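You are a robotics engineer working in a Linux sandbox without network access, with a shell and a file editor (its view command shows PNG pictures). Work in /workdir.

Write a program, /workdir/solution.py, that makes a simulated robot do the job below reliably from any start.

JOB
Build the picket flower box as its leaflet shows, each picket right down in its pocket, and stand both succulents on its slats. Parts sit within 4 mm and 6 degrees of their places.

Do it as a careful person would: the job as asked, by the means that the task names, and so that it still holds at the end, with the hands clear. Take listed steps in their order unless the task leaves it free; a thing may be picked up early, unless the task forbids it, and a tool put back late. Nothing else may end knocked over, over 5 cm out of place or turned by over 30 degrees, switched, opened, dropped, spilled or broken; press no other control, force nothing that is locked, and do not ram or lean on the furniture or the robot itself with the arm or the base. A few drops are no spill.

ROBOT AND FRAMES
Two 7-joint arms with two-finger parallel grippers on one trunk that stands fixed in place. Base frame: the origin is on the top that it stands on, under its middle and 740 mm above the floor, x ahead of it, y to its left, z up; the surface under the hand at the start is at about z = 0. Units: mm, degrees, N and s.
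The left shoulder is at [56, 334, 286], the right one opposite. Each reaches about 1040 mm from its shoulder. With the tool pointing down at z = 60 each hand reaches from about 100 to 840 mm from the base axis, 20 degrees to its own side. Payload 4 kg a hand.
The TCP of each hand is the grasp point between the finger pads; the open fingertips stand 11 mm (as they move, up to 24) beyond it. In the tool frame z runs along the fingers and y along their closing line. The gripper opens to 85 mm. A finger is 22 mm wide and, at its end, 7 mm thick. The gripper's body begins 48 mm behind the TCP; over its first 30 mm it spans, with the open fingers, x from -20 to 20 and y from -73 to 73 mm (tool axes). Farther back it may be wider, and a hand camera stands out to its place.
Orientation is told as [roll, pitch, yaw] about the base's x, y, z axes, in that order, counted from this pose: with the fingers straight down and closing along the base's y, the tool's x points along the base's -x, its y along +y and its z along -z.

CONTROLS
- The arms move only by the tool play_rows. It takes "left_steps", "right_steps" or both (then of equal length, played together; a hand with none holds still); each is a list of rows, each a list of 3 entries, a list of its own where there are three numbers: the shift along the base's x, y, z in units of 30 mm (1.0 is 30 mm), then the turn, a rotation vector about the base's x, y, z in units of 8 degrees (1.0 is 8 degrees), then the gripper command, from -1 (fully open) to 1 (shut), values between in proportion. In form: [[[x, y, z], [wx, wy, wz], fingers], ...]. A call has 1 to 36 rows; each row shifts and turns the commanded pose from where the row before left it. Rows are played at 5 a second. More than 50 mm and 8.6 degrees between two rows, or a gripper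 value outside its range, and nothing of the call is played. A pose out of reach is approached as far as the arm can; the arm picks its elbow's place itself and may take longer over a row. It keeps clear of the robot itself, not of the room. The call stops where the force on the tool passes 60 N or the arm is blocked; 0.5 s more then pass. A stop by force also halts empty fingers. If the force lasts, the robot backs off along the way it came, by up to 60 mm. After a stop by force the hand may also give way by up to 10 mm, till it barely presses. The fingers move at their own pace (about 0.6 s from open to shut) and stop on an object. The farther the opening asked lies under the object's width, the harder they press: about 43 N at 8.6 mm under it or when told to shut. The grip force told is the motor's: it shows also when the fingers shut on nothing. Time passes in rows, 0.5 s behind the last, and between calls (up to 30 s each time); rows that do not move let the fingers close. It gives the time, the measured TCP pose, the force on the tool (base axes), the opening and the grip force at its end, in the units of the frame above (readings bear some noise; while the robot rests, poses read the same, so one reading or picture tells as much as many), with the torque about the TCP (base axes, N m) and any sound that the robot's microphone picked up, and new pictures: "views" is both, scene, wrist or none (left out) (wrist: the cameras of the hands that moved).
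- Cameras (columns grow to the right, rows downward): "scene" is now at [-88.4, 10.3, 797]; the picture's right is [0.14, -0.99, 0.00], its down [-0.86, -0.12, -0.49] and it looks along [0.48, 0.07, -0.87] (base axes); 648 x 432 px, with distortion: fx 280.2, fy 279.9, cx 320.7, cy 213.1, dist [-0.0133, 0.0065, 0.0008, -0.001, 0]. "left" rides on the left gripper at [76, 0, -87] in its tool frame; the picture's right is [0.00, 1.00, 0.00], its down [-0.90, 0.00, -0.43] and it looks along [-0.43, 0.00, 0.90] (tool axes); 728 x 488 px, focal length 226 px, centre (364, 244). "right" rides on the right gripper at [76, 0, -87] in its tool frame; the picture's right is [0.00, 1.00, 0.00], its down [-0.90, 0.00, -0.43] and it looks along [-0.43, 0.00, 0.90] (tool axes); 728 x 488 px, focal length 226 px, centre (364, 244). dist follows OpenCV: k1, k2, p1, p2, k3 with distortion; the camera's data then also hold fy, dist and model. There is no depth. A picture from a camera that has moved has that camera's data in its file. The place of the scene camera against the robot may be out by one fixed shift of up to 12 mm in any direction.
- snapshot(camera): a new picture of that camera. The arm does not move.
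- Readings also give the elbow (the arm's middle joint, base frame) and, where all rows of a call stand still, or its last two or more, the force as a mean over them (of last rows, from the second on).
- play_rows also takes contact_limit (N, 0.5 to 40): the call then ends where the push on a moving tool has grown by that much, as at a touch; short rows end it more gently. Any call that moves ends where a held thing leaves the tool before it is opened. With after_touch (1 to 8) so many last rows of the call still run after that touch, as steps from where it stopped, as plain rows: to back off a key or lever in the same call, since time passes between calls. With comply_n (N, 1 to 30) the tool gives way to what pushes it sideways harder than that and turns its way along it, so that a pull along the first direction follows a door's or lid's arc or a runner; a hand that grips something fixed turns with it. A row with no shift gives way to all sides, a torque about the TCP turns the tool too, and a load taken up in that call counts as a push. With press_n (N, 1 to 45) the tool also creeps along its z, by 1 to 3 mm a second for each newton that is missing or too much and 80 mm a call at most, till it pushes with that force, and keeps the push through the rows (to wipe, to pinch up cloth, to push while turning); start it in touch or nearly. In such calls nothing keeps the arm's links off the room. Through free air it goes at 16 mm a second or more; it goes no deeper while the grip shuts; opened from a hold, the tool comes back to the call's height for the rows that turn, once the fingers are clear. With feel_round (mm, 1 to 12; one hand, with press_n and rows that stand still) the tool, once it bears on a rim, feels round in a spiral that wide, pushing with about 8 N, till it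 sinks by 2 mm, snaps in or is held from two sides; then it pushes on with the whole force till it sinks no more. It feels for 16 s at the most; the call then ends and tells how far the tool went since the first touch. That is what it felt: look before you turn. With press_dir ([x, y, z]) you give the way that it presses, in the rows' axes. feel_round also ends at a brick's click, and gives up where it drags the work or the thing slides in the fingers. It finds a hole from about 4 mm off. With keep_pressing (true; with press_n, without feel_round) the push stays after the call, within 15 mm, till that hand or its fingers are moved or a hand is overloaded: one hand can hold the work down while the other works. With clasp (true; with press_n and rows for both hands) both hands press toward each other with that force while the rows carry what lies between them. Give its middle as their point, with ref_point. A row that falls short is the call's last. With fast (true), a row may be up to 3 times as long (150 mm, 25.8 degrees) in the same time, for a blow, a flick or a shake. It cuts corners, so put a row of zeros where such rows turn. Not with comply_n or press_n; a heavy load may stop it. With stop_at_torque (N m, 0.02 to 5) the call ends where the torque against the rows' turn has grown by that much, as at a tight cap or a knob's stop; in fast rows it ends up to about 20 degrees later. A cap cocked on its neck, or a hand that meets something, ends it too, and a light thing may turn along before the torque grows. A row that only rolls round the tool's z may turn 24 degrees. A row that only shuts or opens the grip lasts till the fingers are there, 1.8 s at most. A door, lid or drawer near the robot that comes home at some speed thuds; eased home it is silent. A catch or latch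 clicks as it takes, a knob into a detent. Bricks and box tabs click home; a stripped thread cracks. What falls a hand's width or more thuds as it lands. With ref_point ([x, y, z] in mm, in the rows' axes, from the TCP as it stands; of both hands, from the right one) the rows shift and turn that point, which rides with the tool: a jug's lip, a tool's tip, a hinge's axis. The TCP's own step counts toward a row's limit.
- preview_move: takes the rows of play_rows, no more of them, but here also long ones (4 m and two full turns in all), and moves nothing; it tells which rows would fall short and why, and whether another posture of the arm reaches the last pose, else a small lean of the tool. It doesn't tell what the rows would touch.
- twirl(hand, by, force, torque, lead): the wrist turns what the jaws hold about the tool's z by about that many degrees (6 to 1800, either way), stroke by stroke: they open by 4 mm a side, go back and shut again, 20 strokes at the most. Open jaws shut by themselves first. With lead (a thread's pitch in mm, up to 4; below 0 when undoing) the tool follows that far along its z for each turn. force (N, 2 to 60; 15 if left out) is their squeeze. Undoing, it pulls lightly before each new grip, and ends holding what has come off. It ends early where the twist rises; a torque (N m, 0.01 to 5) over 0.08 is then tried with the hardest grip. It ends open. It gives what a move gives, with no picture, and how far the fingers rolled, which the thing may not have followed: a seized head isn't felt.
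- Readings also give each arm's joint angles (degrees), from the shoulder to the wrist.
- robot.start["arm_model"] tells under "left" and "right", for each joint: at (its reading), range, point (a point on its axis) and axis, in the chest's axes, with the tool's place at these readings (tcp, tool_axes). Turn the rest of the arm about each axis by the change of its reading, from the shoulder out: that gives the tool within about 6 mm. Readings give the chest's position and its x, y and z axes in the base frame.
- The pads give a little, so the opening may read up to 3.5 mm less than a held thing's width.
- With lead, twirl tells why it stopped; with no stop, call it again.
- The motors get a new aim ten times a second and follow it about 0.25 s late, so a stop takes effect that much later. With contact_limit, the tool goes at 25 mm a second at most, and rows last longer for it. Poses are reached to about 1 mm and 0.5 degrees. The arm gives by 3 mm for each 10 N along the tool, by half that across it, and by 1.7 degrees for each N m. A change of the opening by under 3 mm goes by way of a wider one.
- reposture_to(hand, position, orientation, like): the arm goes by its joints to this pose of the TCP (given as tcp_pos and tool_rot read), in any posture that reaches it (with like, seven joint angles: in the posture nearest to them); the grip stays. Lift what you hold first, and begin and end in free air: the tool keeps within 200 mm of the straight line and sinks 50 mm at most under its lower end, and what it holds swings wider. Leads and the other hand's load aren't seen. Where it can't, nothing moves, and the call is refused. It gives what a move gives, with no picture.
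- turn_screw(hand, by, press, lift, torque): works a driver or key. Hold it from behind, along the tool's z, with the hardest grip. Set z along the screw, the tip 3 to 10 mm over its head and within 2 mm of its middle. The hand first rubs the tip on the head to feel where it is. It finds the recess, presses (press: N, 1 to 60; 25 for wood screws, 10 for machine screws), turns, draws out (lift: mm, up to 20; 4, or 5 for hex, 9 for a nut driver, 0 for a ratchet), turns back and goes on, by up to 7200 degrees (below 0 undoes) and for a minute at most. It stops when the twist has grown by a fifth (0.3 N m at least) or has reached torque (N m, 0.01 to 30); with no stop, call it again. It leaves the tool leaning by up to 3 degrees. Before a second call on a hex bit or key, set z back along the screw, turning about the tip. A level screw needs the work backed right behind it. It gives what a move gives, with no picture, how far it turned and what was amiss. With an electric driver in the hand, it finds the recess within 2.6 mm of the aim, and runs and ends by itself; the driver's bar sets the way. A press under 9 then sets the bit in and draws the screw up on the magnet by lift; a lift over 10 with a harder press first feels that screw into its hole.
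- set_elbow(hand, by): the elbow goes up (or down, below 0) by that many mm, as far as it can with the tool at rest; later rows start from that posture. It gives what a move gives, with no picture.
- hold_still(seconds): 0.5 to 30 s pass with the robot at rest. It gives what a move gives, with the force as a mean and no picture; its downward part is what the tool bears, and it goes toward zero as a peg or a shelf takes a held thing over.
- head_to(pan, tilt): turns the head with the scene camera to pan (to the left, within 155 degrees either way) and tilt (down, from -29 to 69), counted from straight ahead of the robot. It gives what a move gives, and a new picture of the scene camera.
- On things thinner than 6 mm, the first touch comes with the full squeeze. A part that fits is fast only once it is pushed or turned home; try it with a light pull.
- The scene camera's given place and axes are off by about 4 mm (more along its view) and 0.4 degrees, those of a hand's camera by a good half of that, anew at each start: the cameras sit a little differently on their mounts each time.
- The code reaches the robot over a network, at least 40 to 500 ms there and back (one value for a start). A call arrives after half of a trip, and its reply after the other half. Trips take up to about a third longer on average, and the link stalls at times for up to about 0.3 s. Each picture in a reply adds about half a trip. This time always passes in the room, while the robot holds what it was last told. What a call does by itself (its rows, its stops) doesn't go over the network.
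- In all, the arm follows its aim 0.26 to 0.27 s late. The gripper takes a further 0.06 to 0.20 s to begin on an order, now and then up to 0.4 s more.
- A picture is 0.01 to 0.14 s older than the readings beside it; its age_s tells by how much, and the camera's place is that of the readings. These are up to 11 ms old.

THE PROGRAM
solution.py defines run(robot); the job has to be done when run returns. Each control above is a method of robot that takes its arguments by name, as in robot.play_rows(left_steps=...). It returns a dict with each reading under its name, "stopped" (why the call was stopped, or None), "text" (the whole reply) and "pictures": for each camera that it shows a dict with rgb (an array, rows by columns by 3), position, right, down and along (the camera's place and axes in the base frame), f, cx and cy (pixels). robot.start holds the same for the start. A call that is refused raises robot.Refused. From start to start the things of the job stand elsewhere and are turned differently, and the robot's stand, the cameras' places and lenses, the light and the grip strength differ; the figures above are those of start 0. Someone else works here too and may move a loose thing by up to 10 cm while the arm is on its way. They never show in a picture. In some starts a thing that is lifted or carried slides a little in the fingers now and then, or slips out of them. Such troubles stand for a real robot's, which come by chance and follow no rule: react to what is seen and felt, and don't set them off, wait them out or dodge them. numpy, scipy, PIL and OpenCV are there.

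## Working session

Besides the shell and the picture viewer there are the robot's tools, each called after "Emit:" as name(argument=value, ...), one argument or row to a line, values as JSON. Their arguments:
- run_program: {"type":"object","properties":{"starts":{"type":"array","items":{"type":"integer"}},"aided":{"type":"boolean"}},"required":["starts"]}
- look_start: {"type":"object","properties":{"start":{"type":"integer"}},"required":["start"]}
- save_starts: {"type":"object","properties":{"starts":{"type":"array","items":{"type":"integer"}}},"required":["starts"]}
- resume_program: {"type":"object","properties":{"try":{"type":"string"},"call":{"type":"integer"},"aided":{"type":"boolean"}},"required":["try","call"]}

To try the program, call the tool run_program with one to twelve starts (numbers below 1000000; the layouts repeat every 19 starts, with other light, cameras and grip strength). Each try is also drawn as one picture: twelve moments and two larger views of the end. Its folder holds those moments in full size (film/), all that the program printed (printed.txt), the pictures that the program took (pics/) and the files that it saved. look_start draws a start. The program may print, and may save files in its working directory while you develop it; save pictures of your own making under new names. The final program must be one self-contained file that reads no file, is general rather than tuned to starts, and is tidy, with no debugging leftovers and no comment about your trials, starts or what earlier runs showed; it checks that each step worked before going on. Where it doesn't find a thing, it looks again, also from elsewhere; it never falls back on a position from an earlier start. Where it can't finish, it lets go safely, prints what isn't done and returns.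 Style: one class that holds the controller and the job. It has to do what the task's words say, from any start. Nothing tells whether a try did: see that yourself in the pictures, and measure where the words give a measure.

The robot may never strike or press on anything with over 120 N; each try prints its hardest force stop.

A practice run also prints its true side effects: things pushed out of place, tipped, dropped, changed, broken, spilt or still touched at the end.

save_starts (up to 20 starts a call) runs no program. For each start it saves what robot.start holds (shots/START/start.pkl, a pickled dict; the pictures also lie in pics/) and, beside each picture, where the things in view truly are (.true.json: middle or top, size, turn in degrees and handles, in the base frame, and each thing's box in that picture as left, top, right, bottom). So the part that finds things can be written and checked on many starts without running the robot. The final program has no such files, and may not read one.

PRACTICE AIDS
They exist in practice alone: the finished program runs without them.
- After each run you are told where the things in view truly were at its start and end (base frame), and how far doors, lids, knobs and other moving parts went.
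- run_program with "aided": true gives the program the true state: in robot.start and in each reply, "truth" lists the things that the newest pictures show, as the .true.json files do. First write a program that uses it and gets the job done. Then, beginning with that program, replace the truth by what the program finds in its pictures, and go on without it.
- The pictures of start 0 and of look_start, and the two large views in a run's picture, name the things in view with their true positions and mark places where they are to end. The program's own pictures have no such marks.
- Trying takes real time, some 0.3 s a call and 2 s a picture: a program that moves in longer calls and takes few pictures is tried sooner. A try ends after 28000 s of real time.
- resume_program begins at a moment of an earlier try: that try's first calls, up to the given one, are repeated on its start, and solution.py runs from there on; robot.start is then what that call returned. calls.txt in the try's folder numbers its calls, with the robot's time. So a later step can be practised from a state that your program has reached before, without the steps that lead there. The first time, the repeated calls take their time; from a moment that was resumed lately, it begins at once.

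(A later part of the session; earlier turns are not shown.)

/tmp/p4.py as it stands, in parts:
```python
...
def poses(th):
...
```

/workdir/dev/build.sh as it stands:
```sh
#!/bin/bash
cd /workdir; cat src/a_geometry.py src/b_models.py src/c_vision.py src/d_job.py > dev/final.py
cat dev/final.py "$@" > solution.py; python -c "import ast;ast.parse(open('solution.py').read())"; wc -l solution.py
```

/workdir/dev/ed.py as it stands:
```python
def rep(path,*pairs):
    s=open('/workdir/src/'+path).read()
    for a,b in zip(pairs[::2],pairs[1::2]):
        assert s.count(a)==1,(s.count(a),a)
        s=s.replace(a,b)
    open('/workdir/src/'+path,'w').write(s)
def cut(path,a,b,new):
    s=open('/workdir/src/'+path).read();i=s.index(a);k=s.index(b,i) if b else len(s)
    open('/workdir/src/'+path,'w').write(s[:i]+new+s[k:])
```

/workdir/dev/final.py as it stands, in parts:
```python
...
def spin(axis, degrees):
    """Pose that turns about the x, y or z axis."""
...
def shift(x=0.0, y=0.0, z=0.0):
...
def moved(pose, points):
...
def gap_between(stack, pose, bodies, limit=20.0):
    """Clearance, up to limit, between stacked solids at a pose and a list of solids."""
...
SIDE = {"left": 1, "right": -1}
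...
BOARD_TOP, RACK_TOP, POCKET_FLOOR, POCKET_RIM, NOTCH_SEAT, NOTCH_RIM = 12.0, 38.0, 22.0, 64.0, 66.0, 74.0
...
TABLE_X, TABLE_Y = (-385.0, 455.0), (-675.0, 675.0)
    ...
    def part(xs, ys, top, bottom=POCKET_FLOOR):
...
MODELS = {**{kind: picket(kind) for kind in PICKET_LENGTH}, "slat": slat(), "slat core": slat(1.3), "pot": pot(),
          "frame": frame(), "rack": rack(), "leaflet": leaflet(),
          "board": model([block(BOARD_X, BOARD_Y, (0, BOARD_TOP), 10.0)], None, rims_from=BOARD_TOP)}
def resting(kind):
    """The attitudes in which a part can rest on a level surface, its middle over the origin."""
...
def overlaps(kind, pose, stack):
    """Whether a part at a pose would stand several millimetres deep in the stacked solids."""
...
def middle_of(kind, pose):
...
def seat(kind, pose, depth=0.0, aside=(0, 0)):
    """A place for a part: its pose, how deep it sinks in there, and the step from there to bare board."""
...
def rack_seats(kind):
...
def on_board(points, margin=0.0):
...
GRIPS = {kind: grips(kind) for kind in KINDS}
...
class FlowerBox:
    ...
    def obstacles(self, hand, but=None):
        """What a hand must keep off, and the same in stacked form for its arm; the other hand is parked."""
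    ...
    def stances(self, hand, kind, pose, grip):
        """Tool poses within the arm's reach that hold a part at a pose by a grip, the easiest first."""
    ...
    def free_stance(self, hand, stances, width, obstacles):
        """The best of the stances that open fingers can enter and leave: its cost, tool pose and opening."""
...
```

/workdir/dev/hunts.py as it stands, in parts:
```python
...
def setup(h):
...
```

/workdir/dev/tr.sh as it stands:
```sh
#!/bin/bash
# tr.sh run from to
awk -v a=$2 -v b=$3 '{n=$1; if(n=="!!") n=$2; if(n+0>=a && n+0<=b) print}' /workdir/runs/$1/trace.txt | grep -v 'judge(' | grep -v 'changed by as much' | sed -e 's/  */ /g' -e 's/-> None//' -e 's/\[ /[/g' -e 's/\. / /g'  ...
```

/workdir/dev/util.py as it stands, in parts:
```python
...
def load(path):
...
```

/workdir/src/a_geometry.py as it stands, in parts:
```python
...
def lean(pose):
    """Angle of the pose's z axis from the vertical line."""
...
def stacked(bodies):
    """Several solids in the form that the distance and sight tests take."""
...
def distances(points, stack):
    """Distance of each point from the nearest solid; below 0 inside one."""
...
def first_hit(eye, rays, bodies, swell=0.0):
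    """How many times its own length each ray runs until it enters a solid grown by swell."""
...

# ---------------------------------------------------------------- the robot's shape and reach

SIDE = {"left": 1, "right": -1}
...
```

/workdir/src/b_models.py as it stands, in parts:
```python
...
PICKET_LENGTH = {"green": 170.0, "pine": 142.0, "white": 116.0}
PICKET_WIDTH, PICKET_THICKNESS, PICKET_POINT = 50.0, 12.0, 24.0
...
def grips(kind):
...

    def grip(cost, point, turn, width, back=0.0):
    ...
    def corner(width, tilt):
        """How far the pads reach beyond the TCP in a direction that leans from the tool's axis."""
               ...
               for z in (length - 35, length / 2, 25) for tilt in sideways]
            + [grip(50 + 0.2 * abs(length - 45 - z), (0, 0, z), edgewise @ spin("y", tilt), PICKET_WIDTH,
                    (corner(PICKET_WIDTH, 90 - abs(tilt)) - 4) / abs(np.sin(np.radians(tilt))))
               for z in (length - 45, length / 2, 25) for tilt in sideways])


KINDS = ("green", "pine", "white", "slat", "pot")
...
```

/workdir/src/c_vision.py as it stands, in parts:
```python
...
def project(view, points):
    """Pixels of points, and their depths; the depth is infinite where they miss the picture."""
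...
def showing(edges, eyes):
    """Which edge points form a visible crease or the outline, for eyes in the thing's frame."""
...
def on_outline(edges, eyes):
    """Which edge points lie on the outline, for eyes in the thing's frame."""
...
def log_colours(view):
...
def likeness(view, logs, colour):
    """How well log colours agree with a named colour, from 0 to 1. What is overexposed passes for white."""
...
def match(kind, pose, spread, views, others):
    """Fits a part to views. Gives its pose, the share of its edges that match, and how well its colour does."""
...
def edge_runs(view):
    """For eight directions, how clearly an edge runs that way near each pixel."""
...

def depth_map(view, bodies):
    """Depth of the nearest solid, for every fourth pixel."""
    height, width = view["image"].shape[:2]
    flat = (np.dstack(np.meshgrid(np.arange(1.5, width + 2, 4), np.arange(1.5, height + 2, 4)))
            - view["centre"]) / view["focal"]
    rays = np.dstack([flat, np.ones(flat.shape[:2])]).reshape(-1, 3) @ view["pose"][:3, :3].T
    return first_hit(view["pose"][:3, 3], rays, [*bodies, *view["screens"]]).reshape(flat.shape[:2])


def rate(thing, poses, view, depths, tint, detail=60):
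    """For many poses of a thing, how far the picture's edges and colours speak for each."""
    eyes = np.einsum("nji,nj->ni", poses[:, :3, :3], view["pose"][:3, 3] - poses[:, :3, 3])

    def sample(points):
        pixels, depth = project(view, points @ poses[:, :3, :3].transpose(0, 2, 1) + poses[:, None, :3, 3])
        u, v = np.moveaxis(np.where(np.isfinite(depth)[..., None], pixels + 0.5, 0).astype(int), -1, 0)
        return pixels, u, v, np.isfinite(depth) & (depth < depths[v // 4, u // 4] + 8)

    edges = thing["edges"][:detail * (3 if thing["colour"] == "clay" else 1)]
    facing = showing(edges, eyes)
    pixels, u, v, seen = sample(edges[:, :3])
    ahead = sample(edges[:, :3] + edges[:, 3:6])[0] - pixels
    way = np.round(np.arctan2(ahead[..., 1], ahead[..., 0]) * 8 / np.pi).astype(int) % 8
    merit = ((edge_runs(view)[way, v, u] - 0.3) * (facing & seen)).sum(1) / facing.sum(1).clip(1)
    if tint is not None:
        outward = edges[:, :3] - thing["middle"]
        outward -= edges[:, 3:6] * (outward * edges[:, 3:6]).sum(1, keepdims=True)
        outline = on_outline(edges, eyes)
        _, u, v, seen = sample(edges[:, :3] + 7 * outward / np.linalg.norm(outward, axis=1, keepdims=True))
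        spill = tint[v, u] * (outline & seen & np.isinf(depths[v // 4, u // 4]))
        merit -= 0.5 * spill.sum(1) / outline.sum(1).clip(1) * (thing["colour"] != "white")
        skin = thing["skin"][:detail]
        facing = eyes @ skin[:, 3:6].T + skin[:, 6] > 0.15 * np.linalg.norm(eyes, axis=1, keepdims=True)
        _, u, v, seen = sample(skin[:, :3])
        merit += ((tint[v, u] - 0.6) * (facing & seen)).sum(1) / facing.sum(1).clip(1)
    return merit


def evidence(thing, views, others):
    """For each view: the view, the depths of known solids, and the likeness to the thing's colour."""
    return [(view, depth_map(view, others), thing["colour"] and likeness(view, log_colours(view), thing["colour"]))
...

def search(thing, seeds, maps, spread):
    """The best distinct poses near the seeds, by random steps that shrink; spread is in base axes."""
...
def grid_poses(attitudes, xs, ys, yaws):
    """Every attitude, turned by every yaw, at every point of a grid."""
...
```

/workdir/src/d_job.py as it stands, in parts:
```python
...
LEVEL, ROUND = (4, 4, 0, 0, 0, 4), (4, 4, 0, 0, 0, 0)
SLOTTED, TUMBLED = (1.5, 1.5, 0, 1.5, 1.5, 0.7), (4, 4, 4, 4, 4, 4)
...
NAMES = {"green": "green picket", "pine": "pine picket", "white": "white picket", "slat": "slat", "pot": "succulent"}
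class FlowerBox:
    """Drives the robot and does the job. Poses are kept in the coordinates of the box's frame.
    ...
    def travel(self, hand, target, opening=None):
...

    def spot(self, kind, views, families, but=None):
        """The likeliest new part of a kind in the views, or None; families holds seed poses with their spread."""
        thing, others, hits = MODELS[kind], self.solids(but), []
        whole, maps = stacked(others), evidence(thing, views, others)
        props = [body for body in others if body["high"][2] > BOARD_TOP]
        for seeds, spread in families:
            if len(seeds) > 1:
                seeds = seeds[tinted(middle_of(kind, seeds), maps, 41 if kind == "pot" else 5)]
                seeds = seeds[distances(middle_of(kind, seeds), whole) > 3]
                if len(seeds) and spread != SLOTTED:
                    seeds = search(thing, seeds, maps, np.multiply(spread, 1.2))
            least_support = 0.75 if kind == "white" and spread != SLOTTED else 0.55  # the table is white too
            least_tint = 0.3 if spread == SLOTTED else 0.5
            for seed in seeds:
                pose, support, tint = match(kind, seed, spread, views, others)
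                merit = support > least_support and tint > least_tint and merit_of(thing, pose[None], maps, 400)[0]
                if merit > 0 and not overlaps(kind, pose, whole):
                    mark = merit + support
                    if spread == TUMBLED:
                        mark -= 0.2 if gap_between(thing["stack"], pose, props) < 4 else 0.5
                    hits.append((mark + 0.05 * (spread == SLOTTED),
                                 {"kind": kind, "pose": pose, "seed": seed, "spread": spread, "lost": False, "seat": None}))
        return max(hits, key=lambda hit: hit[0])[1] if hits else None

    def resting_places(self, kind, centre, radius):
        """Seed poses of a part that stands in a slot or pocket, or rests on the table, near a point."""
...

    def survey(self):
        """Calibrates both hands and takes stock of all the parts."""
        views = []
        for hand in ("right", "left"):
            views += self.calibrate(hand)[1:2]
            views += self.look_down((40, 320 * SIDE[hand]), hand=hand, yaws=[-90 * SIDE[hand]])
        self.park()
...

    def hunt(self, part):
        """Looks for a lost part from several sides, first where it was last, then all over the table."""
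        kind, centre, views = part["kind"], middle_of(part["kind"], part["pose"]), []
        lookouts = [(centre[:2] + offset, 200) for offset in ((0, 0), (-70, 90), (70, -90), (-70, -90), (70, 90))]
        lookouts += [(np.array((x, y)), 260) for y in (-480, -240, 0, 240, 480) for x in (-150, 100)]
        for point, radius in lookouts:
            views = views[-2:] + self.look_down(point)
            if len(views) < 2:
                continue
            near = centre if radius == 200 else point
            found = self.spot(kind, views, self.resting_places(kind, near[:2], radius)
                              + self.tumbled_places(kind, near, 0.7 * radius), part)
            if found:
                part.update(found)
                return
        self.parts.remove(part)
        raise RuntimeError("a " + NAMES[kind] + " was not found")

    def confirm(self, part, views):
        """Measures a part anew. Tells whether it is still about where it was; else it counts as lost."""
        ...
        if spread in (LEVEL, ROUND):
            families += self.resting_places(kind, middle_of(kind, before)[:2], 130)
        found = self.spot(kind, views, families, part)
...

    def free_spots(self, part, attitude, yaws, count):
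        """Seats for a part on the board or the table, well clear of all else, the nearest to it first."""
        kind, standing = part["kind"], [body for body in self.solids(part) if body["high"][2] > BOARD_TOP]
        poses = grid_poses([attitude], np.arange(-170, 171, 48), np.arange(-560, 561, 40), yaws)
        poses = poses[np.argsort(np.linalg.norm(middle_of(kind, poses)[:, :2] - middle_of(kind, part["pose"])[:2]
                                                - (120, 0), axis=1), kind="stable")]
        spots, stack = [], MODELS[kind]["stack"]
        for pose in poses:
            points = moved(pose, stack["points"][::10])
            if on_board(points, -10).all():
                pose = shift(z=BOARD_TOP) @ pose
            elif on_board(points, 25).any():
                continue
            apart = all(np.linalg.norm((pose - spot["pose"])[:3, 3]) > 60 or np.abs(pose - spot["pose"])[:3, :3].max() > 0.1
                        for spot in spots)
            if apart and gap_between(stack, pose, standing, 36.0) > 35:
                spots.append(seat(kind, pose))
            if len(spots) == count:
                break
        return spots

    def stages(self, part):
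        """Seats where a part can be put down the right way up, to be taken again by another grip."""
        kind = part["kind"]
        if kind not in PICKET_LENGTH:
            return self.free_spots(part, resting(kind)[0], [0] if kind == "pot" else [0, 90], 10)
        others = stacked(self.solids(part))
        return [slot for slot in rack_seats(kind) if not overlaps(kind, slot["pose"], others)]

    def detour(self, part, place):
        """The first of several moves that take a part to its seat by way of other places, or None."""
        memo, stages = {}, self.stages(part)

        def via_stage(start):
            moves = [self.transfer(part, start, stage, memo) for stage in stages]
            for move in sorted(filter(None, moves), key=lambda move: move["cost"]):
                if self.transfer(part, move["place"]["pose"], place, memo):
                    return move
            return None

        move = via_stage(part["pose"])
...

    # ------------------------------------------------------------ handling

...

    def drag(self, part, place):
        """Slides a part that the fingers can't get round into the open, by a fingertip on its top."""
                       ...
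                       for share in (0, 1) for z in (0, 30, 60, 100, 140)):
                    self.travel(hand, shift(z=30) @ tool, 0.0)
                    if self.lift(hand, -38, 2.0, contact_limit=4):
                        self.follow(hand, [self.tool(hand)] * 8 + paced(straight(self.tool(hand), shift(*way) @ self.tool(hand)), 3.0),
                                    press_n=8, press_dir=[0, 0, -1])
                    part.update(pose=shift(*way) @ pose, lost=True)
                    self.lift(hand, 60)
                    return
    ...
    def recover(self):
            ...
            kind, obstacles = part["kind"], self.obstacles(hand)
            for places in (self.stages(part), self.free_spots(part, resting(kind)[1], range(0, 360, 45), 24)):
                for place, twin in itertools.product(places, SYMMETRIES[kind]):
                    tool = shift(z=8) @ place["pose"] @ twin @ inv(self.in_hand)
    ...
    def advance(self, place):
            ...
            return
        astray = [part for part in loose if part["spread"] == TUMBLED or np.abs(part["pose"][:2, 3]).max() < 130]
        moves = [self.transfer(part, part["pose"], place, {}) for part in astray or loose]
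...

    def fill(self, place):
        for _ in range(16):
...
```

```bash
cd /workdir && cp -r src /tmp/src_before_hunt && python - <<'E'
exec(open('/workdir/dev/ed.py').read())
cut('c_vision.py','def depth_map(view, bodies):','def search(thing, seeds','''def depth_map(view, bodies):
    """For every fourth pixel, the depth of the nearest solid and its number."""
    height, width = view["image"].shape[:2]
    flat = (np.dstack(np.meshgrid(np.arange(1.5, width + 2, 4), np.arange(1.5, height + 2, 4)))
            - view["centre"]) / view["focal"]
    rays = np.dstack([flat, np.ones(flat.shape[:2])]).reshape(-1, 3) @ view["pose"][:3, :3].T
    layers = np.array([first_hit(view["pose"][:3, 3], rays, solids).reshape(flat.shape[:2])
                       for solids in (view["screens"], *([body] for body in bodies))])
    return layers.min(0), layers.argmin(0)


def sample(view, depths, points):
    """Pixels of points, their whole columns and rows, and which of them no known solid hides."""
    pixels, depth = project(view, points)
    u, v = np.moveaxis(np.where(np.isfinite(depth)[..., None], pixels + 0.5, 0).astype(int), -1, 0)
    return pixels, u, v, np.isfinite(depth) & (depth < depths[v // 4, u // 4] + 8)


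def direction(step):
    """Which of the eight directions of edge_runs a step in the picture takes."""
    return np.round(np.arctan2(step[..., 1], step[..., 0]) * 8 / np.pi).astype(int) % 8


def known_runs(view, depths, bodies):
    """For eight directions, the pixels near which an edge of the solids runs that way."""
    marks = np.zeros_like(edge_runs(view))
    if bodies:
        points, tangents = (np.vstack([body[key] for body in bodies]) for key in ("points", "tangents"))
        pixels, u, v, seen = sample(view, depths, points + np.arange(-4, 5, 2)[:, None, None] * tangents)
        way = np.broadcast_to(direction(pixels[3] - pixels[1]), u.shape)
        marks[way[seen], v[seen], u[seen]] = 1
    return np.array([cv2.dilate(mark, np.ones((3, 3))) for mark in marks])


def evidence(thing, views, others):
    """For each view: the view, the depths of known solids, its edges, and its likeness to the thing's colour.

    Edges and colours that the known solids account for count for little.
    """
    maps = []
    for view in views:
        (depths, owners), runs, tint = depth_map(view, others), edge_runs(view), None
        if thing["colour"]:
            known, tint = known_runs(view, depths, others), likeness(view, log_colours(view), thing["colour"])
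            coarse = cv2.resize(tint, owners.shape[::-1], interpolation=cv2.INTER_AREA)
            usual = np.bincount(owners.ravel(), coarse.ravel()) / np.bincount(owners.ravel()).clip(1)
            usual = cv2.resize(usual[owners], tint.shape[::-1])
            bare = cv2.GaussianBlur((runs * known).max(0), (0, 0), 2.0)
            tint = tint * (1 - P[0] * usual) * np.clip(1 - P[1] * bare, 0, 1)
            runs = np.minimum(runs, 1 - P[2] * known)
        maps.append((view, depths, runs, tint))
    return maps


def rate(thing, poses, view, depths, runs, tint, detail):
    """For many poses of a thing, how far the picture's edges and colours speak for each."""
    eyes = np.einsum("nji,nj->ni", poses[:, :3, :3], view["pose"][:3, 3] - poses[:, :3, 3])

    def seen_at(points):
        return sample(view, depths, points @ poses[:, :3, :3].transpose(0, 2, 1) + poses[:, None, :3, 3])

    edges = thing["edges"][:detail * (3 if thing["colour"] == "clay" else 1)]
    facing = showing(edges, eyes)
    pixels, u, v, seen = seen_at(edges[:, :3])
    way = direction(seen_at(edges[:, :3] + edges[:, 3:6])[0] - pixels)
    merit = ((runs[way, v, u] - 0.3) * (facing & seen)).sum(1) / facing.sum(1).clip(1)
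    if tint is not None:
        outward = edges[:, :3] - thing["middle"]
        outward -= edges[:, 3:6] * (outward * edges[:, 3:6]).sum(1, keepdims=True)
        outline = on_outline(edges, eyes)
        _, u, v, seen = seen_at(edges[:, :3] + 7 * outward / np.linalg.norm(outward, axis=1, keepdims=True))
        merit -= P[3] * ((tint[v, u] - 0.5).clip(0) * (outline & seen)).sum(1) / outline.sum(1).clip(1)
        skin = thing["skin"][:detail]
        facing = eyes @ skin[:, 3:6].T + skin[:, 6] > 0.15 * np.linalg.norm(eyes, axis=1, keepdims=True)
        _, u, v, seen = seen_at(skin[:, :3])
        merit += ((tint[v, u] - P[4]) * (facing & seen)).sum(1) / facing.sum(1).clip(1)
    return merit


P = [0.45, 1.0, 0.6, 1.0, 0.55]
def merit_of(thing, poses, maps, detail):
    return np.concatenate([np.mean([rate(thing, batch, *layers, detail) for layers in maps], axis=0)
                           for batch in np.array_split(poses, len(poses) // 3000 + 1)])


def tinted(points, maps, blur):
    """Which points have the wanted colour near them in most of the views that show them."""
    votes = np.zeros(len(points))
    for view, depths, _, tint in maps:
        _, u, v, seen = sample(view, depths, points)
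        near = cv2.dilate(cv2.blur(tint, (3, 3)), np.ones((blur, blur)))[v, u] > 0.4
        votes += np.where(near, 1.0, -0.9) * seen
    return votes > 0


''')
rep('a_geometry.py','''# ---------------------------------------------------------------- the robot's shape and reach
''','''def relief(bodies):
    """A function that gives the height of the solids' tops under points."""
    eye = np.array([0.0, 0.0, 1e5])
    grid = np.dstack([*np.meshgrid(np.arange(-400, 500, 4.0), np.arange(-700, 700, 4.0), indexing="ij"),
                      np.zeros((225, 350))])
    tops = (eye[2] * (1 - first_hit(eye, grid.reshape(-1, 3) - eye, bodies).astype(float))).clip(0).reshape(225, 350)
    return lambda points: tops[((points[..., 0] + 402) // 4).astype(int).clip(0, 224),
                               ((points[..., 1] + 702) // 4).astype(int).clip(0, 349)]


# ---------------------------------------------------------------- the robot's shape and reach
''')
cut('d_job.py','    def resting_places(self','    def survey(self):','''    def resting_places(self, kind, centre, radius, but=None):
        """Seed poses of a part that stands in a slot or pocket, or rests on something level, near a point."""
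        xs, ys = (np.arange(max(c - radius, low + 20), min(c + radius, high - 20), 8.0)
                  for c, (low, high) in zip(centre, (TABLE_X, TABLE_Y)))
        families, ground = [], relief(self.solids(but))
        for attitude in resting(kind):
            upright_pot = kind == "pot" and lean(attitude) < 1
            seeds = grid_poses([attitude], xs, ys, [0] if upright_pot else range(0, 180 if kind == "slat" else 360, 12))
            heights = ground(middle_of(kind, seeds))
            seeds[:, 2, 3] += heights
            families.append((seeds[heights < 85], ROUND if upright_pot else LEVEL))
        if kind != "pot":
            slots = [place for place in self.seats if place["depth"] and (place["kind"] == "slat") == (kind == "slat")]
            families.append((np.array([slot["pose"] for slot in slots + rack_seats(kind) * (kind != "slat")]), SLOTTED))
        return families

    def tumbled_places(self, kind, centre, radius, but):
        """Seed poses of a part that lies anyhow on other things, near a point."""
        count, points = 200000, MODELS[kind]["edges"][:50, :3]
        seeds = np.tile(np.eye(4), (count, 1, 1))
        seeds[:, :3, :3] = Rotation.random(count, random_state=2).as_matrix()
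        seeds[:, :2, 3] = centre[:2] + np.random.default_rng(2).normal(0, radius / 2, (count, 2)) \\
            - middle_of(kind, seeds)[:, :2]
        ground = relief(self.solids(but))
        for batch in np.array_split(seeds, 20):
            spots = points @ batch[:, :3, :3].transpose(0, 2, 1) + batch[:, None, :3, 3]
            batch[:, 2, 3] = np.quantile(ground(spots) - spots[..., 2], 0.94, axis=1)
        return [(seeds[middle_of(kind, seeds)[:, 2] < 190], TUMBLED)]

''')
E
cat > /tmp/h4.py <<'E'
exec(open('/workdir/dev/hunts.py').read())
H=pickle.load(open(os.environ.get('HUNTS','/tmp/hunts.pkl'),'rb'))
if len(sys.argv)>1: P[:]=eval(sys.argv[1])
def one(i):
    h=H[i];j,part,views=setup(h);kind=h['kind'];th=MODELS[kind];others=j.solids(part);maps=evidence(th,views,others);whole=stacked(others)
    c=middle_of(kind,part['pose']);t0=time.process_time()
    fam=j.resting_places(kind,c[:2],200,part)+j.tumbled_places(kind,c,140,part);hits=[]
    for seeds,spread in fam:
        seeds=seeds[tinted(middle_of(kind,seeds),maps,41 if kind=='pot' else 5)]
        seeds=seeds[distances(middle_of(kind,seeds),whole)>3]
        if len(seeds) and spread!=SLOTTED: seeds=search(th,seeds,maps,np.multiply(spread,1.2))
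        for s in seeds:
            p,su,t=match(kind,s,spread,views,others)
            if su>0.55 and t>0.3 and not overlaps(kind,p,whole): hits.append((merit_of(th,p[None],maps,400)[0],su,min(np.linalg.norm(middle_of(kind,p)-x[0]) for x in h['truth']),{LEVEL:'L',ROUND:'R',SLOTTED:'S',TUMBLED:'T'}[spread]))
    def best(f): 
        b=max([x for x in hits if f(x[2])],key=lambda x:x[0]+x[1],default=None);return '%5.2f %.2f%s'%(b[0],b[1],b[3]) if b else '     -     '
    return '%2d %-5s%d true %.2f found %s near %s ghost %s %2.0fs'%(i,kind,len(views),merit_of(th,h['pose'][None],maps,400)[0] if 'pose' in h else 0,best(lambda d:d<6),best(lambda d:6<=d<30),best(lambda d:d>=30),time.process_time()-t0)
import multiprocessing as mp
cv2.setNumThreads(1)
with mp.Pool(2) as pool:
    for r in pool.imap(one,eval(sys.argv[2]) if len(sys.argv)>2 else range(len(H))): print(r,flush=True)
E
export OMP_NUM_THREADS=1 OPENBLAS_NUM_THREADS=1; time python /tmp/h4.py
```

```text
 0 slat 2 true 1.02 found  1.02 0.97T near  0.55 0.68L ghost      -       6s
 1 pine 2 true 0.38 found  0.29 0.71S near  0.19 0.65T ghost  0.22 0.70T  9s
 2 pot  2 true 0.74 found  0.74 0.96T near      -      ghost      -      12s
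 3 pot  2 true 0.67 found  0.66 0.96R near  0.72 0.65T ghost      -      12s
 4 slat 2 true 0.89 found  0.89 0.93T near  0.34 0.71L ghost  0.53 0.76L  7s
 5 white2 true 0.32 found  0.31 0.92S near      -      ghost  0.13 0.71L 16s
 6 slat 2 true 1.00 found  1.00 0.92T near  0.46 0.72L ghost      -       7s
 7 slat 2 true 0.82 found  0.94 0.94T near  0.73 0.81T ghost      -       6s
 8 slat 2 true 1.00 found  1.00 0.95T near  0.51 0.74L ghost      -       7s
 9 slat 2 true 0.99 found  0.97 1.00T near  0.47 0.70L ghost      -       6s
10 white2 true 0.50 found  0.44 0.72T near  0.55 0.74T ghost      -       8s
11 white5 true 0.81 found  0.81 0.85T near      -      ghost      -      18s
12 white2 true 0.79 found  0.80 0.85T near      -      ghost      -       9s
13 white2 true 0.20 found  0.20 0.78L near  0.29 0.81T ghost  0.12 0.68L 11s
14 pine 3 true 0.49 found  0.47 0.81T near  0.41 0.58L ghost      -      11s
15 pine 2 true 0.59 found  0.59 0.86T near  0.29 0.59L ghost      -       9s
16 pine 2 true 0.65 found  0.62 0.87T near  0.38 0.62L ghost -0.04 0.56L 10s
17 pine 2 true 0.75 found  0.76 0.90T near  0.54 0.67T ghost      -      10s
18 pine 2 true 0.72 found  0.73 0.91T near  0.41 0.56L ghost -0.16 0.60S 10s
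19 pine 2 true 0.70 found  0.72 0.92T near      -      ghost -0.12 0.63S 11s
20 pine 4 true 0.79 found      -      near      -      ghost -0.00 0.59L 20s
21 pine 2 true 0.76 found  0.71 0.79L near      -      ghost      -      10s
22 white5 true 0.71 found  0.70 0.94T near      -      ghost      -      19s
23 pine 2 true 0.44 found  0.42 0.91S near  0.19 0.56T ghost  0.06 0.66T 10s
24 white5 true 0.57 found  0.58 0.93L near  0.45 0.67T ghost      -      19s
25 white2 true 0.70 found  0.69 0.98T near  0.65 0.77T ghost  0.33 0.68L 11s
26 pine 2 true 0.63 found  0.63 0.86T near  0.64 0.74T ghost  0.11 0.62L 12s
27 white2 true 0.79 found  0.78 0.91T near  0.67 0.69T ghost  0.29 0.65L 11s
28 white5 true 0.64 found  0.64 0.91T near      -      ghost      -      23s
29 white2 true 0.95 found  0.94 0.97L near      -      ghost      -      10s
30 white2 true 0.93 found  0.92 0.88T near      -      ghost      -      10s
31 green2 true 0.58 found  0.57 0.92L near  0.33 0.62T ghost  0.27 0.65T  6s
32 white2 true 0.21 found  0.18 0.97L near      -      ghost  0.30 0.57T 14s
33 white2 true 0.19 found  0.67 0.94T near  0.61 0.80T ghost  0.15 0.62L 15s
34 white2 true 0.60 found  0.60 0.92T near  0.14 0.75L ghost -0.08 0.71S 14s
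real	3m34.629s
user	6m39.933s
sys	0m13.690s
```

```bash
cd /workdir && python - <<'E'
exec(open('/workdir/dev/ed.py').read())
rep('c_vision.py','P = [0.45, 1.0, 0.6, 1.0, 0.55]\n','','(1 - P[0] * usual) * np.clip(1 - P[1] * bare, 0, 1)','(1 - 0.45 * usual) * (1 - bare)','1 - P[2] * known','1 - 0.6 * known','merit -= P[3] * (','merit -= (','tint[v, u] - P[4]','tint[v, u] - 0.55')
cut('d_job.py','    def spot(self','    def resting_places','''    def spot(self, kind, views, families, but=None):
        """The likeliest new part of a kind in the views, or None; families holds seed poses with their spread."""
        thing, others, hits = MODELS[kind], self.solids(but), []
        whole, maps = stacked(others), evidence(thing, views, others)
        for seeds, spread in families:
            wide = len(seeds) > 1 and spread != SLOTTED
            if len(seeds) > 1:
                seeds = seeds[tinted(middle_of(kind, seeds), maps, 41 if kind == "pot" else 5)]
                seeds = seeds[distances(middle_of(kind, seeds), whole) > 3]
            for seed in search(thing, seeds, maps, np.multiply(spread, 1.2)) if wide and len(seeds) else seeds:
                pose, support, tint = match(kind, seed, spread, views, others)
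                if support < 0.55 or tint < 0.3 or overlaps(kind, pose, whole):
                    continue
                mark = support + merit_of(thing, pose[None], maps, 400)[0]
                if mark > (1.05 if wide else 0.7):
                    if spread == TUMBLED:
                        mark -= 0.15 if gap_between(thing["stack"], pose, others) < 4 else 0.5
                    hits.append((mark + 0.1 * (spread == SLOTTED), seed, pose, spread))
        if not hits:
            return None
        _, seed, pose, spread = max(hits, key=lambda hit: hit[0])
        return {"kind": kind, "pose": pose, "seed": seed, "spread": spread, "lost": False, "seat": None}

''')
cut('d_job.py','    def hunt(self','    def confirm','''    def hunt(self, part):
        """Looks for a lost part from four sides, first where it was last, then all over the table."""
        kind = part["kind"]
        regions = [(0, 0), (0, -380), (0, 380), (-200, -180), (-200, 180)]
        for centre in np.array([middle_of(kind, part["pose"])[:2], *regions]):
            views = [view for offset in ((-70, 90), (70, 90), (70, -90), (-70, -90), (0, 0))
                     for view in self.look_down(centre + offset)][:4]
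            found = len(views) > 1 and self.spot(
                kind, views, self.resting_places(kind, centre, 240, part) + self.tumbled_places(kind, centre, part), part)
            if found:
                part.update(found)
                return
        self.parts.remove(part)
        raise RuntimeError("a " + NAMES[kind] + " was not found")

''')
rep('d_job.py','''            views = [view for offset in ((-70, 90), (70, 90), (70, -90), (-70, -90), (0, 0))
                     for view in self.look_down(centre + offset)][:4]
''','''            views = []
            for offset in ((-70, 90), (70, 90), (70, -90), (-70, -90), (0, 0)):
                views += self.look_down(centre + offset) if len(views) < 4 else []
''','def tumbled_places(self, kind, centre, radius, but):','def tumbled_places(self, kind, centre, but):','normal(0, radius / 2, (count, 2))','normal(0, 75, (count, 2))',
'families += self.resting_places(kind, middle_of(kind, before)[:2], 130)','families += self.resting_places(kind, middle_of(kind, before)[:2], 130, part)')
E
cat > /tmp/h5.py <<'E'
exec(open('/workdir/dev/hunts.py').read())
H=pickle.load(open(os.environ.get('HUNTS','/tmp/hunts.pkl'),'rb'))
def one(i):
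    h=H[i];j,part,views=setup(h);kind=h['kind'];t0=time.process_time();j.setbacks=[]
    part.update(pose=h['pose'],lost=False,spread=TUMBLED,seat=None)
    place=[s for s in j.seats if s['kind']==kind and not j.is_filled(s)][0]
    m=j.transfer(part,part['pose'],place,{});how='direct'
    if not m: m=j.detour(part,place);how='detour'
    return '%d %s %s lean %.0f %s %.0fs'%(i,kind,middle_of(kind,part['pose']).round(),lean(part['pose']),m and (how,m['hand'],round(m['cost']),m['width'],m['target'][:3,3].round(),round(lean(m['target']))),time.process_time()-t0)
import multiprocessing as mp
with mp.Pool(2) as pool:
    for r in pool.imap(one,eval(sys.argv[1])): print(r,flush=True)
E
export OMP_NUM_THREADS=1 OPENBLAS_NUM_THREADS=1; time python /tmp/h5.py "[10,11,12,14,15,16,17,18,19,20,21,22,24,25,26,27,28,29,31,33,34]"
```

```text
10 white [ 5. 32. 55.] lean 60 ('direct', 'left', 192, 50.0, array([-29.,  98.,  22.]), 0) 0s
11 white [23. 44. 62.] lean 56 None 1s
12 white [19. 33. 58.] lean 56 ('direct', 'left', 182, 50.0, array([-29.,  98.,  22.]), 0) 0s
14 pine [ 78. 203.  65.] lean 89 ('detour', 'left', 221, 12.0, array([ 45., 205.,  12.]), 0) 0s
15 pine [ 64. 215.  43.] lean 89 None 1s
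16 pine [ 56. 215.  44.] lean 89 None 3s
17 pine [ 36. 225.  44.] lean 90 None 0s
18 pine [ 36. 247.  44.] lean 79 None 5s
19 pine [ 37. 271.  38.] lean 81 None 6s
20 pine [ 37. 295.  33.] lean 79 None 6s
21 pine [ 39. 319.  29.] lean 83 None 3s
22 white [-12. -47.  80.] lean 0 ('direct', 'right', 39, 12.0, array([-29.,  98.,  22.]), 0) 0s
24 white [-7. 56. 80.] lean 0 ('direct', 'left', 37, 12.0, array([-29.,  98.,  22.]), 0) 0s
25 white [ -56. -145.   37.] lean 89 None 0s
26 pine [166. -86.  18.] lean 89 None 1s
27 white [ -50. -131.   85.] lean 64 ('direct', 'right', 86, 12.0, array([-29.,  98.,  22.]), 0) 0s
28 white [ -55. -140.   81.] lean 70 ('direct', 'right', 102, 12.0, array([-29.,  98.,  22.]), 0) 0s
29 white [15. 20. 27.] lean 87 None 1s
31 green [ 56. 142.  96.] lean 0 ('direct', 'right', 33, 12.0, array([-69.,  -0.,  22.]), 0) 0s
33 white [ -14. -201.   72.] lean 6 ('direct', 'right', 42, 12.0, array([-29., -98.,  22.]), 0) 0s
34 white [  47. -174.   75.] lean 47 ('direct', 'right', 73, 12.0, array([-29., -98.,  22.]), 0) 0s
real	0m15.572s
user	0m29.889s
sys	0m0.145s
```

```bash
cd /workdir && python - <<'E'
exec(open('/workdir/dev/ed.py').read())
cut('d_job.py','    def free_spots(self','    # ------------------------------------------------------------ handling','''    def free_spots(self, part, attitude, yaws, count):
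        """Seats for a part on the board or the table, well clear of all else and spread out, the nearest to it first."""
        kind, standing = part["kind"], [body for body in self.solids(part) if body["high"][2] > BOARD_TOP]
        poses = grid_poses([attitude], np.arange(-170, 171, 48), np.arange(-560, 561, 40), yaws)
        poses = poses[np.argsort(np.linalg.norm(middle_of(kind, poses)[:, :2] - middle_of(kind, part["pose"])[:2]
                                                - (120, 0), axis=1), kind="stable")]
        spots, stack = [], MODELS[kind]["stack"]
        for pose in poses:
            points = moved(pose, stack["points"][::10])
            if on_board(points, -10).all():
                pose = shift(z=BOARD_TOP) @ pose
            elif on_board(points, 25).any():
                continue
            apart = all(np.linalg.norm((pose - spot["pose"])[:3, 3]) > (60 if kind == "pot" else 130)
                        or np.abs(pose - spot["pose"])[:3, :3].max() > 0.1 for spot in spots)
            if apart and gap_between(stack, pose, standing, 36.0) > 35:
                spots.append(seat(kind, pose))
            if len(spots) == count:
                break
        return spots

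    def stages(self, part):
        """Lists of seats where a part can be put down the right way up, the safest first."""
        kind = part["kind"]
        if kind == "pot":
            return [self.free_spots(part, resting(kind)[0], [0], 10)]
        others = stacked(self.solids(part))
        slots = [slot for slot in rack_seats(kind) if kind != "slat" and not overlaps(kind, slot["pose"], others)]
        return [slots, self.free_spots(part, resting(kind)[0], range(0, 180, 45), 32)]

    def detour(self, part, place):
        """The first of several moves that take a part to its seat by way of other places, or None."""
        memo, stages = {}, self.stages(part)

        def first_move(start, spots, goes_on):
            moves = filter(None, (self.transfer(part, start, spot, memo) for spot in spots))
            return next((move for move in sorted(moves, key=lambda move: move["cost"])
                         if goes_on(move["place"]["pose"])), None)

        def via_stage(start):
            moves = (first_move(start, spots, lambda pose: self.transfer(part, pose, place, memo)) for spots in stages)
            return next(filter(None, moves), None)

        moves = (first_move(part["pose"], self.free_spots(part, attitude, range(0, 360, 45), 40), via_stage)
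                 for attitude in resting(part["kind"])[1:])
        return via_stage(part["pose"]) or next(filter(None, moves), None)

''')
rep('d_job.py','''            for places in (self.stages(part), self.free_spots(part, resting(kind)[1], range(0, 360, 45), 24)):
''','''            for places in self.stages(part) + [self.free_spots(part, attitude, range(0, 360, 45), 24)
                                               for attitude in resting(kind)[1:]]:
''')
E
export OMP_NUM_THREADS=1 OPENBLAS_NUM_THREADS=1; time python /tmp/h5.py "[2,11,14,15,16,17,18,19,20,21,25,26,29]"
```

```text
2 pot [ 114. -419.   26.] lean 78 ('direct', 'right', 136, 56.5, array([  0., -40.,  80.]), 0) 1s
11 white [23. 44. 62.] lean 56 None 2s
14 pine [ 78. 203.  65.] lean 89 ('detour', 'left', 221, 12.0, array([ 45., 205.,  12.]), 0) 1s
15 pine [ 64. 215.  43.] lean 89 None 1s
16 pine [ 56. 215.  44.] lean 89 ('detour', 'left', 184, 50.0, array([216., 430.,   6.]), 90) 3s
17 pine [ 36. 225.  44.] lean 90 None 1s
18 pine [ 36. 247.  44.] lean 79 ('detour', 'left', 134, 50.0, array([216., 430.,   6.]), 90) 4s
19 pine [ 37. 271.  38.] lean 81 ('detour', 'left', 151, 50.0, array([166., 551.,   6.]), 90) 13s
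20 pine [ 37. 295.  33.] lean 79 ('detour', 'right', 169, 50.0, array([ 116., -530.,    6.]), 90) 6s
21 pine [ 39. 319.  29.] lean 83 ('detour', 'left', 184, 50.0, array([166., 409.,   6.]), 90) 7s
25 white [ -56. -145.   37.] lean 89 ('detour', 'left', 134, 12.0, array([166.,  18.,  37.]), 90) 6s
26 pine [166. -86.  18.] lean 89 None 1s
29 white [15. 20. 27.] lean 87 None 1s
real	0m24.879s
user	0m48.124s
sys	0m0.180s
```

```bash
cd /workdir && cat > /tmp/h6.py <<'E'
exec(open('/workdir/dev/hunts.py').read())
H=pickle.load(open('/tmp/hunts.pkl','rb'))
for i in eval(sys.argv[1]):
    h=H[i];j,part,views=setup(h);kind=h['kind'];j.setbacks=[]
    part.update(pose=h['pose'],lost=False,spread=TUMBLED,seat=None)
    print(i,six(j.site['left'])[:2],six(part['pose']),'top dir',part['pose'][:3,2])
    spots=j.stages(part)[1]; print(sorted({tuple(s['pose'][:2,3].round().astype(int).tolist()) for s in spots}))
    for hand in SIDE:
        ob=j.obstacles(hand,part);out=[]
        for g in GRIPS[kind]:
            st=j.stances(hand,kind,part['pose'],g)
            if not st: continue
            fr=j.free_stance(hand,st,g['width'],ob)
            tag='w%d z%d t%d'%(g['width'],g['pose'][2,3],np.degrees(np.arccos(-g['pose'][2,2])))
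            if not fr: out.append(tag+':x');continue
            r=[j.stances(hand,kind,s['pose'],g) for s in spots]
            out.append(tag+':%d/%d'%(sum(map(bool,r)),sum(bool(x and j.free_stance(hand,x,g['width'],ob)) for x in r)))
        print(' ',hand,', '.join(out))
E
python /tmp/h6.py "[19,15,26,11]"
```

```text
19 [ 266.3 -100.5] [ 36.8 201.3  49.7  -6.6 134.4 114.3] top dir [-0.    0.99 -0.16]
[(-170, -40), (-170, 0), (-170, 40), (-170, 120), (-170, 280), (-170, 560), (-74, 440), (70, 440), (166, -80), (166, 80), (166, 320), (166, 560)]
  left w50 z91 t105:0/0, w50 z85 t119:0/0, w50 z78 t135:x, w50 z91 t105:0/0, w50 z65 t105:0/0, w50 z59 t119:x, w50 z52 t135:x, w50 z65 t105:0/0, w50 z19 t105:x, w50 z13 t119:x, w50 z6 t135:x, w50 z19 t105:x
  right w50 z91 t105:0/0, w50 z85 t119:0/0, w50 z78 t135:x, w50 z97 t90:x, w50 z91 t105:0/0, w50 z85 t119:0/0, w50 z65 t105:0/0, w50 z52 t135:x, w50 z76 t75:x, w50 z71 t90:x, w50 z65 t105:0/0, w50 z19 t105:x, w50 z6 t135:x, w50 z30 t75:x, w50 z25 t90:x, w50 z19 t105:x
15 [ 266.3 -100.5] [ 66.  144.4  44.4  -9.7 125.6 123.6] top dir [-0.03  1.   -0.02]
[(-170, -120), (-170, 0), (-170, 40), (-170, 200), (-170, 560), (-74, 440), (70, 440), (166, -80), (166, 80), (166, 320), (166, 560)]
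  left w50 z91 t105:x, w50 z85 t119:x, w50 z78 t135:x, w50 z71 t90:x, w50 z65 t105:x, w50 z59 t119:x, w50 z52 t135:x, w50 z71 t90:x, w50 z25 t90:x, w50 z19 t105:x, w50 z13 t119:x, w50 z6 t135:x, w50 z25 t90:x
  right w50 z91 t105:x, w50 z78 t135:x, w50 z108 t59:x, w50 z102 t75:x, w50 z97 t90:x, w50 z91 t105:x, w50 z71 t90:x, w50 z65 t105:x, w50 z59 t119:x, w50 z52 t135:x, w50 z82 t59:x, w50 z76 t75:x, w50 z71 t90:x, w50 z65 t105:x, w50 z59 t119:x, w50 z25 t90:x, w50 z19 t105:x, w50 z13 t119:x, w50 z6 t135:x, w50 z36 t59:x, w50 z30 t75:x, w50 z25 t90:x, w50 z19 t105:x
26 [315.8 -99.2] [ 95.2 -85.8  18.5 -72.2  68.3 -71.2] top dir [ 1.    0.   -0.01]
[(-170, -240), (-170, -80), (-170, 80), (-170, 240), (-122, -440), (22, -480), (22, -440), (166, -480), (166, -440), (166, -320), (166, -80), (166, 80), (166, 320)]
  left w50 z97 t90:x, w50 z91 t105:x, w50 z85 t119:x, w50 z78 t135:x, w50 z97 t90:x, w50 z91 t105:x, w50 z85 t119:x, w50 z78 t135:x, w50 z71 t90:x, w50 z65 t105:x, w50 z59 t119:x, w50 z52 t135:x, w50 z71 t90:x, w50 z65 t105:x, w50 z59 t119:x, w50 z52 t135:x, w50 z30 t75:x, w50 z25 t90:x, w50 z19 t105:x, w50 z13 t119:x, w50 z6 t135:x, w50 z30 t75:x, w50 z25 t90:x, w50 z19 t105:x, w50 z13 t119:x, w50 z6 t135:x
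  right w50 z97 t90:x, w50 z91 t105:x, w50 z85 t119:x, w50 z108 t59:x, w50 z102 t75:x, w50 z97 t90:x, w50 z91 t105:x, w50 z85 t119:x, w50 z71 t90:x, w50 z59 t119:x, w50 z82 t59:x, w50 z76 t75:x, w50 z71 t90:x, w50 z25 t90:x, w50 z43 t45:x, w50 z36 t59:x, w50 z30 t75:x, w50 z25 t90:x
11 [ 265.6 -100.4] [-23.1  32.   29.4 -50.8  33.3 -76.2] top dir [0.8  0.21 0.56]
[(-170, -280), (-170, -160), (-170, -120), (-170, 0), (-170, 40), (-170, 160), (-170, 200), (-170, 320), (-170, 360), (-74, 440), (22, -320), (70, 440), (166, 40), (166, 320)]
  left w50 z89 t45:x, w50 z82 t59:x, w50 z76 t75:x, w50 z71 t90:x, w50 z65 t105:x, w50 z59 t119:x, w50 z52 t135:x, w50 z89 t45:x, w50 z82 t59:x, w50 z76 t75:x, w50 z71 t90:x, w50 z76 t45:x, w50 z69 t59:x, w50 z63 t75:x, w50 z58 t90:x, w50 z52 t105:x, w50 z46 t119:x, w50 z39 t135:x, w50 z76 t45:x, w50 z69 t59:x, w50 z63 t75:x, w50 z58 t90:x, w50 z43 t45:x, w50 z36 t59:x, w50 z30 t75:x, w50 z25 t90:x, w50 z19 t105:x, w50 z13 t119:x, w50 z6 t135:x, w50 z43 t45:x, w50 z36 t59:x, w50 z30 t75:x, w50 z25 t90:x
  right w50 z89 t45:x, w50 z82 t59:x, w50 z76 t75:x, w50 z71 t90:x, w50 z89 t45:x, w50 z82 t59:x, w50 z76 t75:x, w50 z71 t90:x, w50 z76 t45:x, w50 z69 t59:x, w50 z63 t75:x, w50 z58 t90:x, w50 z76 t45:x, w50 z69 t59:x, w50 z63 t75:x, w50 z58 t90:x, w50 z43 t45:x, w50 z36 t59:x, w50 z30 t75:x, w50 z43 t45:x, w50 z36 t59:x, w50 z30 t75:x
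```

```bash
cd /workdir && dev/tr.sh 013_start37 56 61 260 | grep -v 'spot(' | tail -8; dev/tr.sh 013_start20 267 272 260 | grep -v 'spot(' | tail -8; sed -n 57,62p runs/013_start37/calls.txt | cut -c1-250
```

```text
 56 detour(<white [-50.6 -93.4 118.2 98.3 97.9 -43.7] T>, seat(white [-29.3 98.3 22 ]))  
 56 drag(<white [-50.6 -93.4 118.2 98.3 97.9 -43.7] T>, seat(white [-29.3 98.3 22 ])) RAISED the arm fell short of its aim
 56 travel(right, [-49.9 -137 167.5 0 180 0 ], 0.00)  q[17 11 -30 126 8 45 128]
 60 recover()  
 267 detour(<pine [86.9 129.6 56 -62.8 -66.8 -61.1] T>, seat(pine [68.8 -58.6 22 ]))  
 267 drag(<pine [86.9 129.6 56 -62.8 -66.8 -61.1] T>, seat(pine [68.8 -58.6 22 ])) RAISED the arm fell short of its aim
 267 travel(left, [70.5 199.7 139.5 0 165 0 ], 0.00)  q[19 20 -37 127 44 36 91]
 271 recover()  
57 178.3 s play_rows
58 184.0 s play_rows
59 188.8 s play_rows
60 193.7 s play_rows
61 195.6 s play_rows
62 198.9 s play_rows
```

```bash
cd /workdir && python - <<'E'
exec(open('/workdir/dev/ed.py').read())
rep('b_models.py','''            + [grip(50 + 0.2 * abs(length - 45 - z), (0, 0, z), edgewise @ spin("y", tilt), PICKET_WIDTH,
                    (corner(PICKET_WIDTH, 90 - abs(tilt)) - 4) / abs(np.sin(np.radians(tilt))))
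               for z in (length - 45, length / 2, 25) for tilt in sideways])
''','''            + [grip(90 - 10 * depth + 0.2 * abs(length - 45 - z), (0, 0, z), edgewise @ spin("y", tilt), PICKET_WIDTH,
                    (corner(PICKET_WIDTH, 90 - abs(tilt)) - depth) / abs(np.sin(np.radians(tilt))))
               for z in (length - 45, length / 2, 25) for tilt in sideways for depth in (4, 1.5)])
''')
cut('d_job.py','        astray = [part for part in loose if','    def fill(self','''        inside = [part for part in loose if (np.abs(middle_of(kind, part["pose"])[:2]) < (110, 140)).all()]
        tumbled = [part for part in loose if part["spread"] == TUMBLED]
        for group in [inside] if inside else [tumbled, loose]:
            moves = [self.transfer(part, part["pose"], place, {}) for part in group]
            move = min(filter(None, moves), default=None, key=lambda move: move["cost"]
                       + 0.05 * np.linalg.norm((move["part"]["pose"] - place["pose"])[:3, 3]))
            move = move or next(filter(None, (self.detour(part, place) for part in group)), None)
            if move:
                return self.carry_out(move)
        self.drag((inside or tumbled or loose)[0])

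''')
rep('d_job.py','def drag(self, part, place):','def drag(self, part):','''                    self.travel(hand, shift(z=30) @ tool, 0.0)
''','''                    self.travel(hand, shift(z=30) @ tool, 0.0)
                    part["lost"] = True
''','''                    part.update(pose=shift(*way) @ pose, lost=True)
''','')
E
cat > /tmp/r1.py <<'E'
# regression: survey and confirms
exec(open('/workdir/dev/surv.py').read())
import re
data=pickle.load(open('/tmp/surv.pkl','rb'))
def one(run):
    d,views,T=data[run];t0=time.process_time()
    j=FlowerBox.__new__(FlowerBox); j.__dict__.update(d); j.parts=[];marks=[]
    for kind in sorted((place["kind"] for place in j.seats), key=KINDS.index):
        families = [(np.array([slot["pose"] for slot in rack_seats(kind)]), SLOTTED)] if kind in PICKET_LENGTH else j.resting_places(kind, (0, 0), 700)
        f=j.spot(kind, views, families)
        if f:
            th=MODELS[kind];o=j.solids();marks.append((kind,match(kind,f['pose'],f['spread'],views,o)[1]+merit_of(th,f['pose'][None],evidence(th,views,o),400)[0]))
            j.parts.append(f)
    err=[min([np.linalg.norm(middle_of(k,p['pose'])-c) for p in j.parts if p['kind']==k],default=99) if t['tilt']<5 else -1 for k,c,t in T]
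    return '%s n%d worst %.1f %s %.0fs'%(run,len(j.parts),max(err),' '.join('%s %.2f'%(k,min([m for q,m in marks if q==k],default=0)) for k in KINDS),time.process_time()-t0)
import multiprocessing as mp
cv2.setNumThreads(1)
with mp.Pool(2) as pool:
    for r in pool.imap(one,list(data)): print(r,flush=True)
E
export OMP_NUM_THREADS=1 OPENBLAS_NUM_THREADS=1; time python /tmp/r1.py
```

```text
008_start0 n13 worst 137.9 green 0.96 pine 0.97 white 0.88 slat 1.08 pot 1.19 50s
008_start1 n14 worst 1.9 green 1.02 pine 0.92 white 0.98 slat 1.14 pot 1.09 53s
009_start2 n14 worst 1.9 green 0.76 pine 0.91 white 0.81 slat 1.11 pot 1.12 61s
008_start3 n14 worst 2.0 green 1.02 pine 0.99 white 0.97 slat 1.14 pot 1.15 52s
011_start12 n14 worst 2.3 green 0.97 pine 0.94 white 0.95 slat 1.18 pot 1.12 56s
009_start14 n14 worst 2.0 green 0.91 pine 0.94 white 0.90 slat 1.16 pot 1.19 57s
011_start16 n14 worst 1.7 green 0.89 pine 0.92 white 0.96 slat 1.19 pot 1.10 53s
009_start17 n14 worst 1.9 green 1.01 pine 0.96 white 0.94 slat 1.08 pot 1.13 51s
012_start18 n14 worst 3.0 green 0.99 pine 0.97 white 0.93 slat 1.11 pot 1.10 54s
009_start5 n13 worst 135.6 green 0.97 pine 0.92 white 0.91 slat 1.23 pot 1.21 50s
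011_start7 n14 worst 1.0 green 1.03 pine 0.99 white 0.95 slat 1.20 pot 1.15 57s
011_start4 n14 worst 1.8 green 0.89 pine 0.97 white 0.99 slat 1.13 pot 1.14 59s
012_start6 n13 worst 200.8 green 1.02 pine 1.01 white 0.94 slat 1.22 pot 1.10 57s
012_start10 n13 worst 60.0 green 0.75 pine 0.93 white 0.90 slat 1.14 pot 1.13 55s
012_start11 n14 worst 1.8 green 0.97 pine 1.03 white 0.97 slat 1.12 pot 1.11 53s
012_start13 n14 worst 1.9 green 0.90 pine 0.90 white 0.99 slat 1.11 pot 1.13 51s
012_start15 n14 worst 1.2 green 0.98 pine 1.00 white 0.99 slat 1.15 pot 1.06 51s
012_start8 n14 worst 1.7 green 0.97 pine 0.91 white 0.96 slat 1.14 pot 1.10 51s
012_start9 n11 worst 141.9 green 0.84 pine 0.83 white 0.89 slat 0.00 pot 1.07 63s
real	9m16.107s
user	17m5.314s
sys	0m10.405s
```

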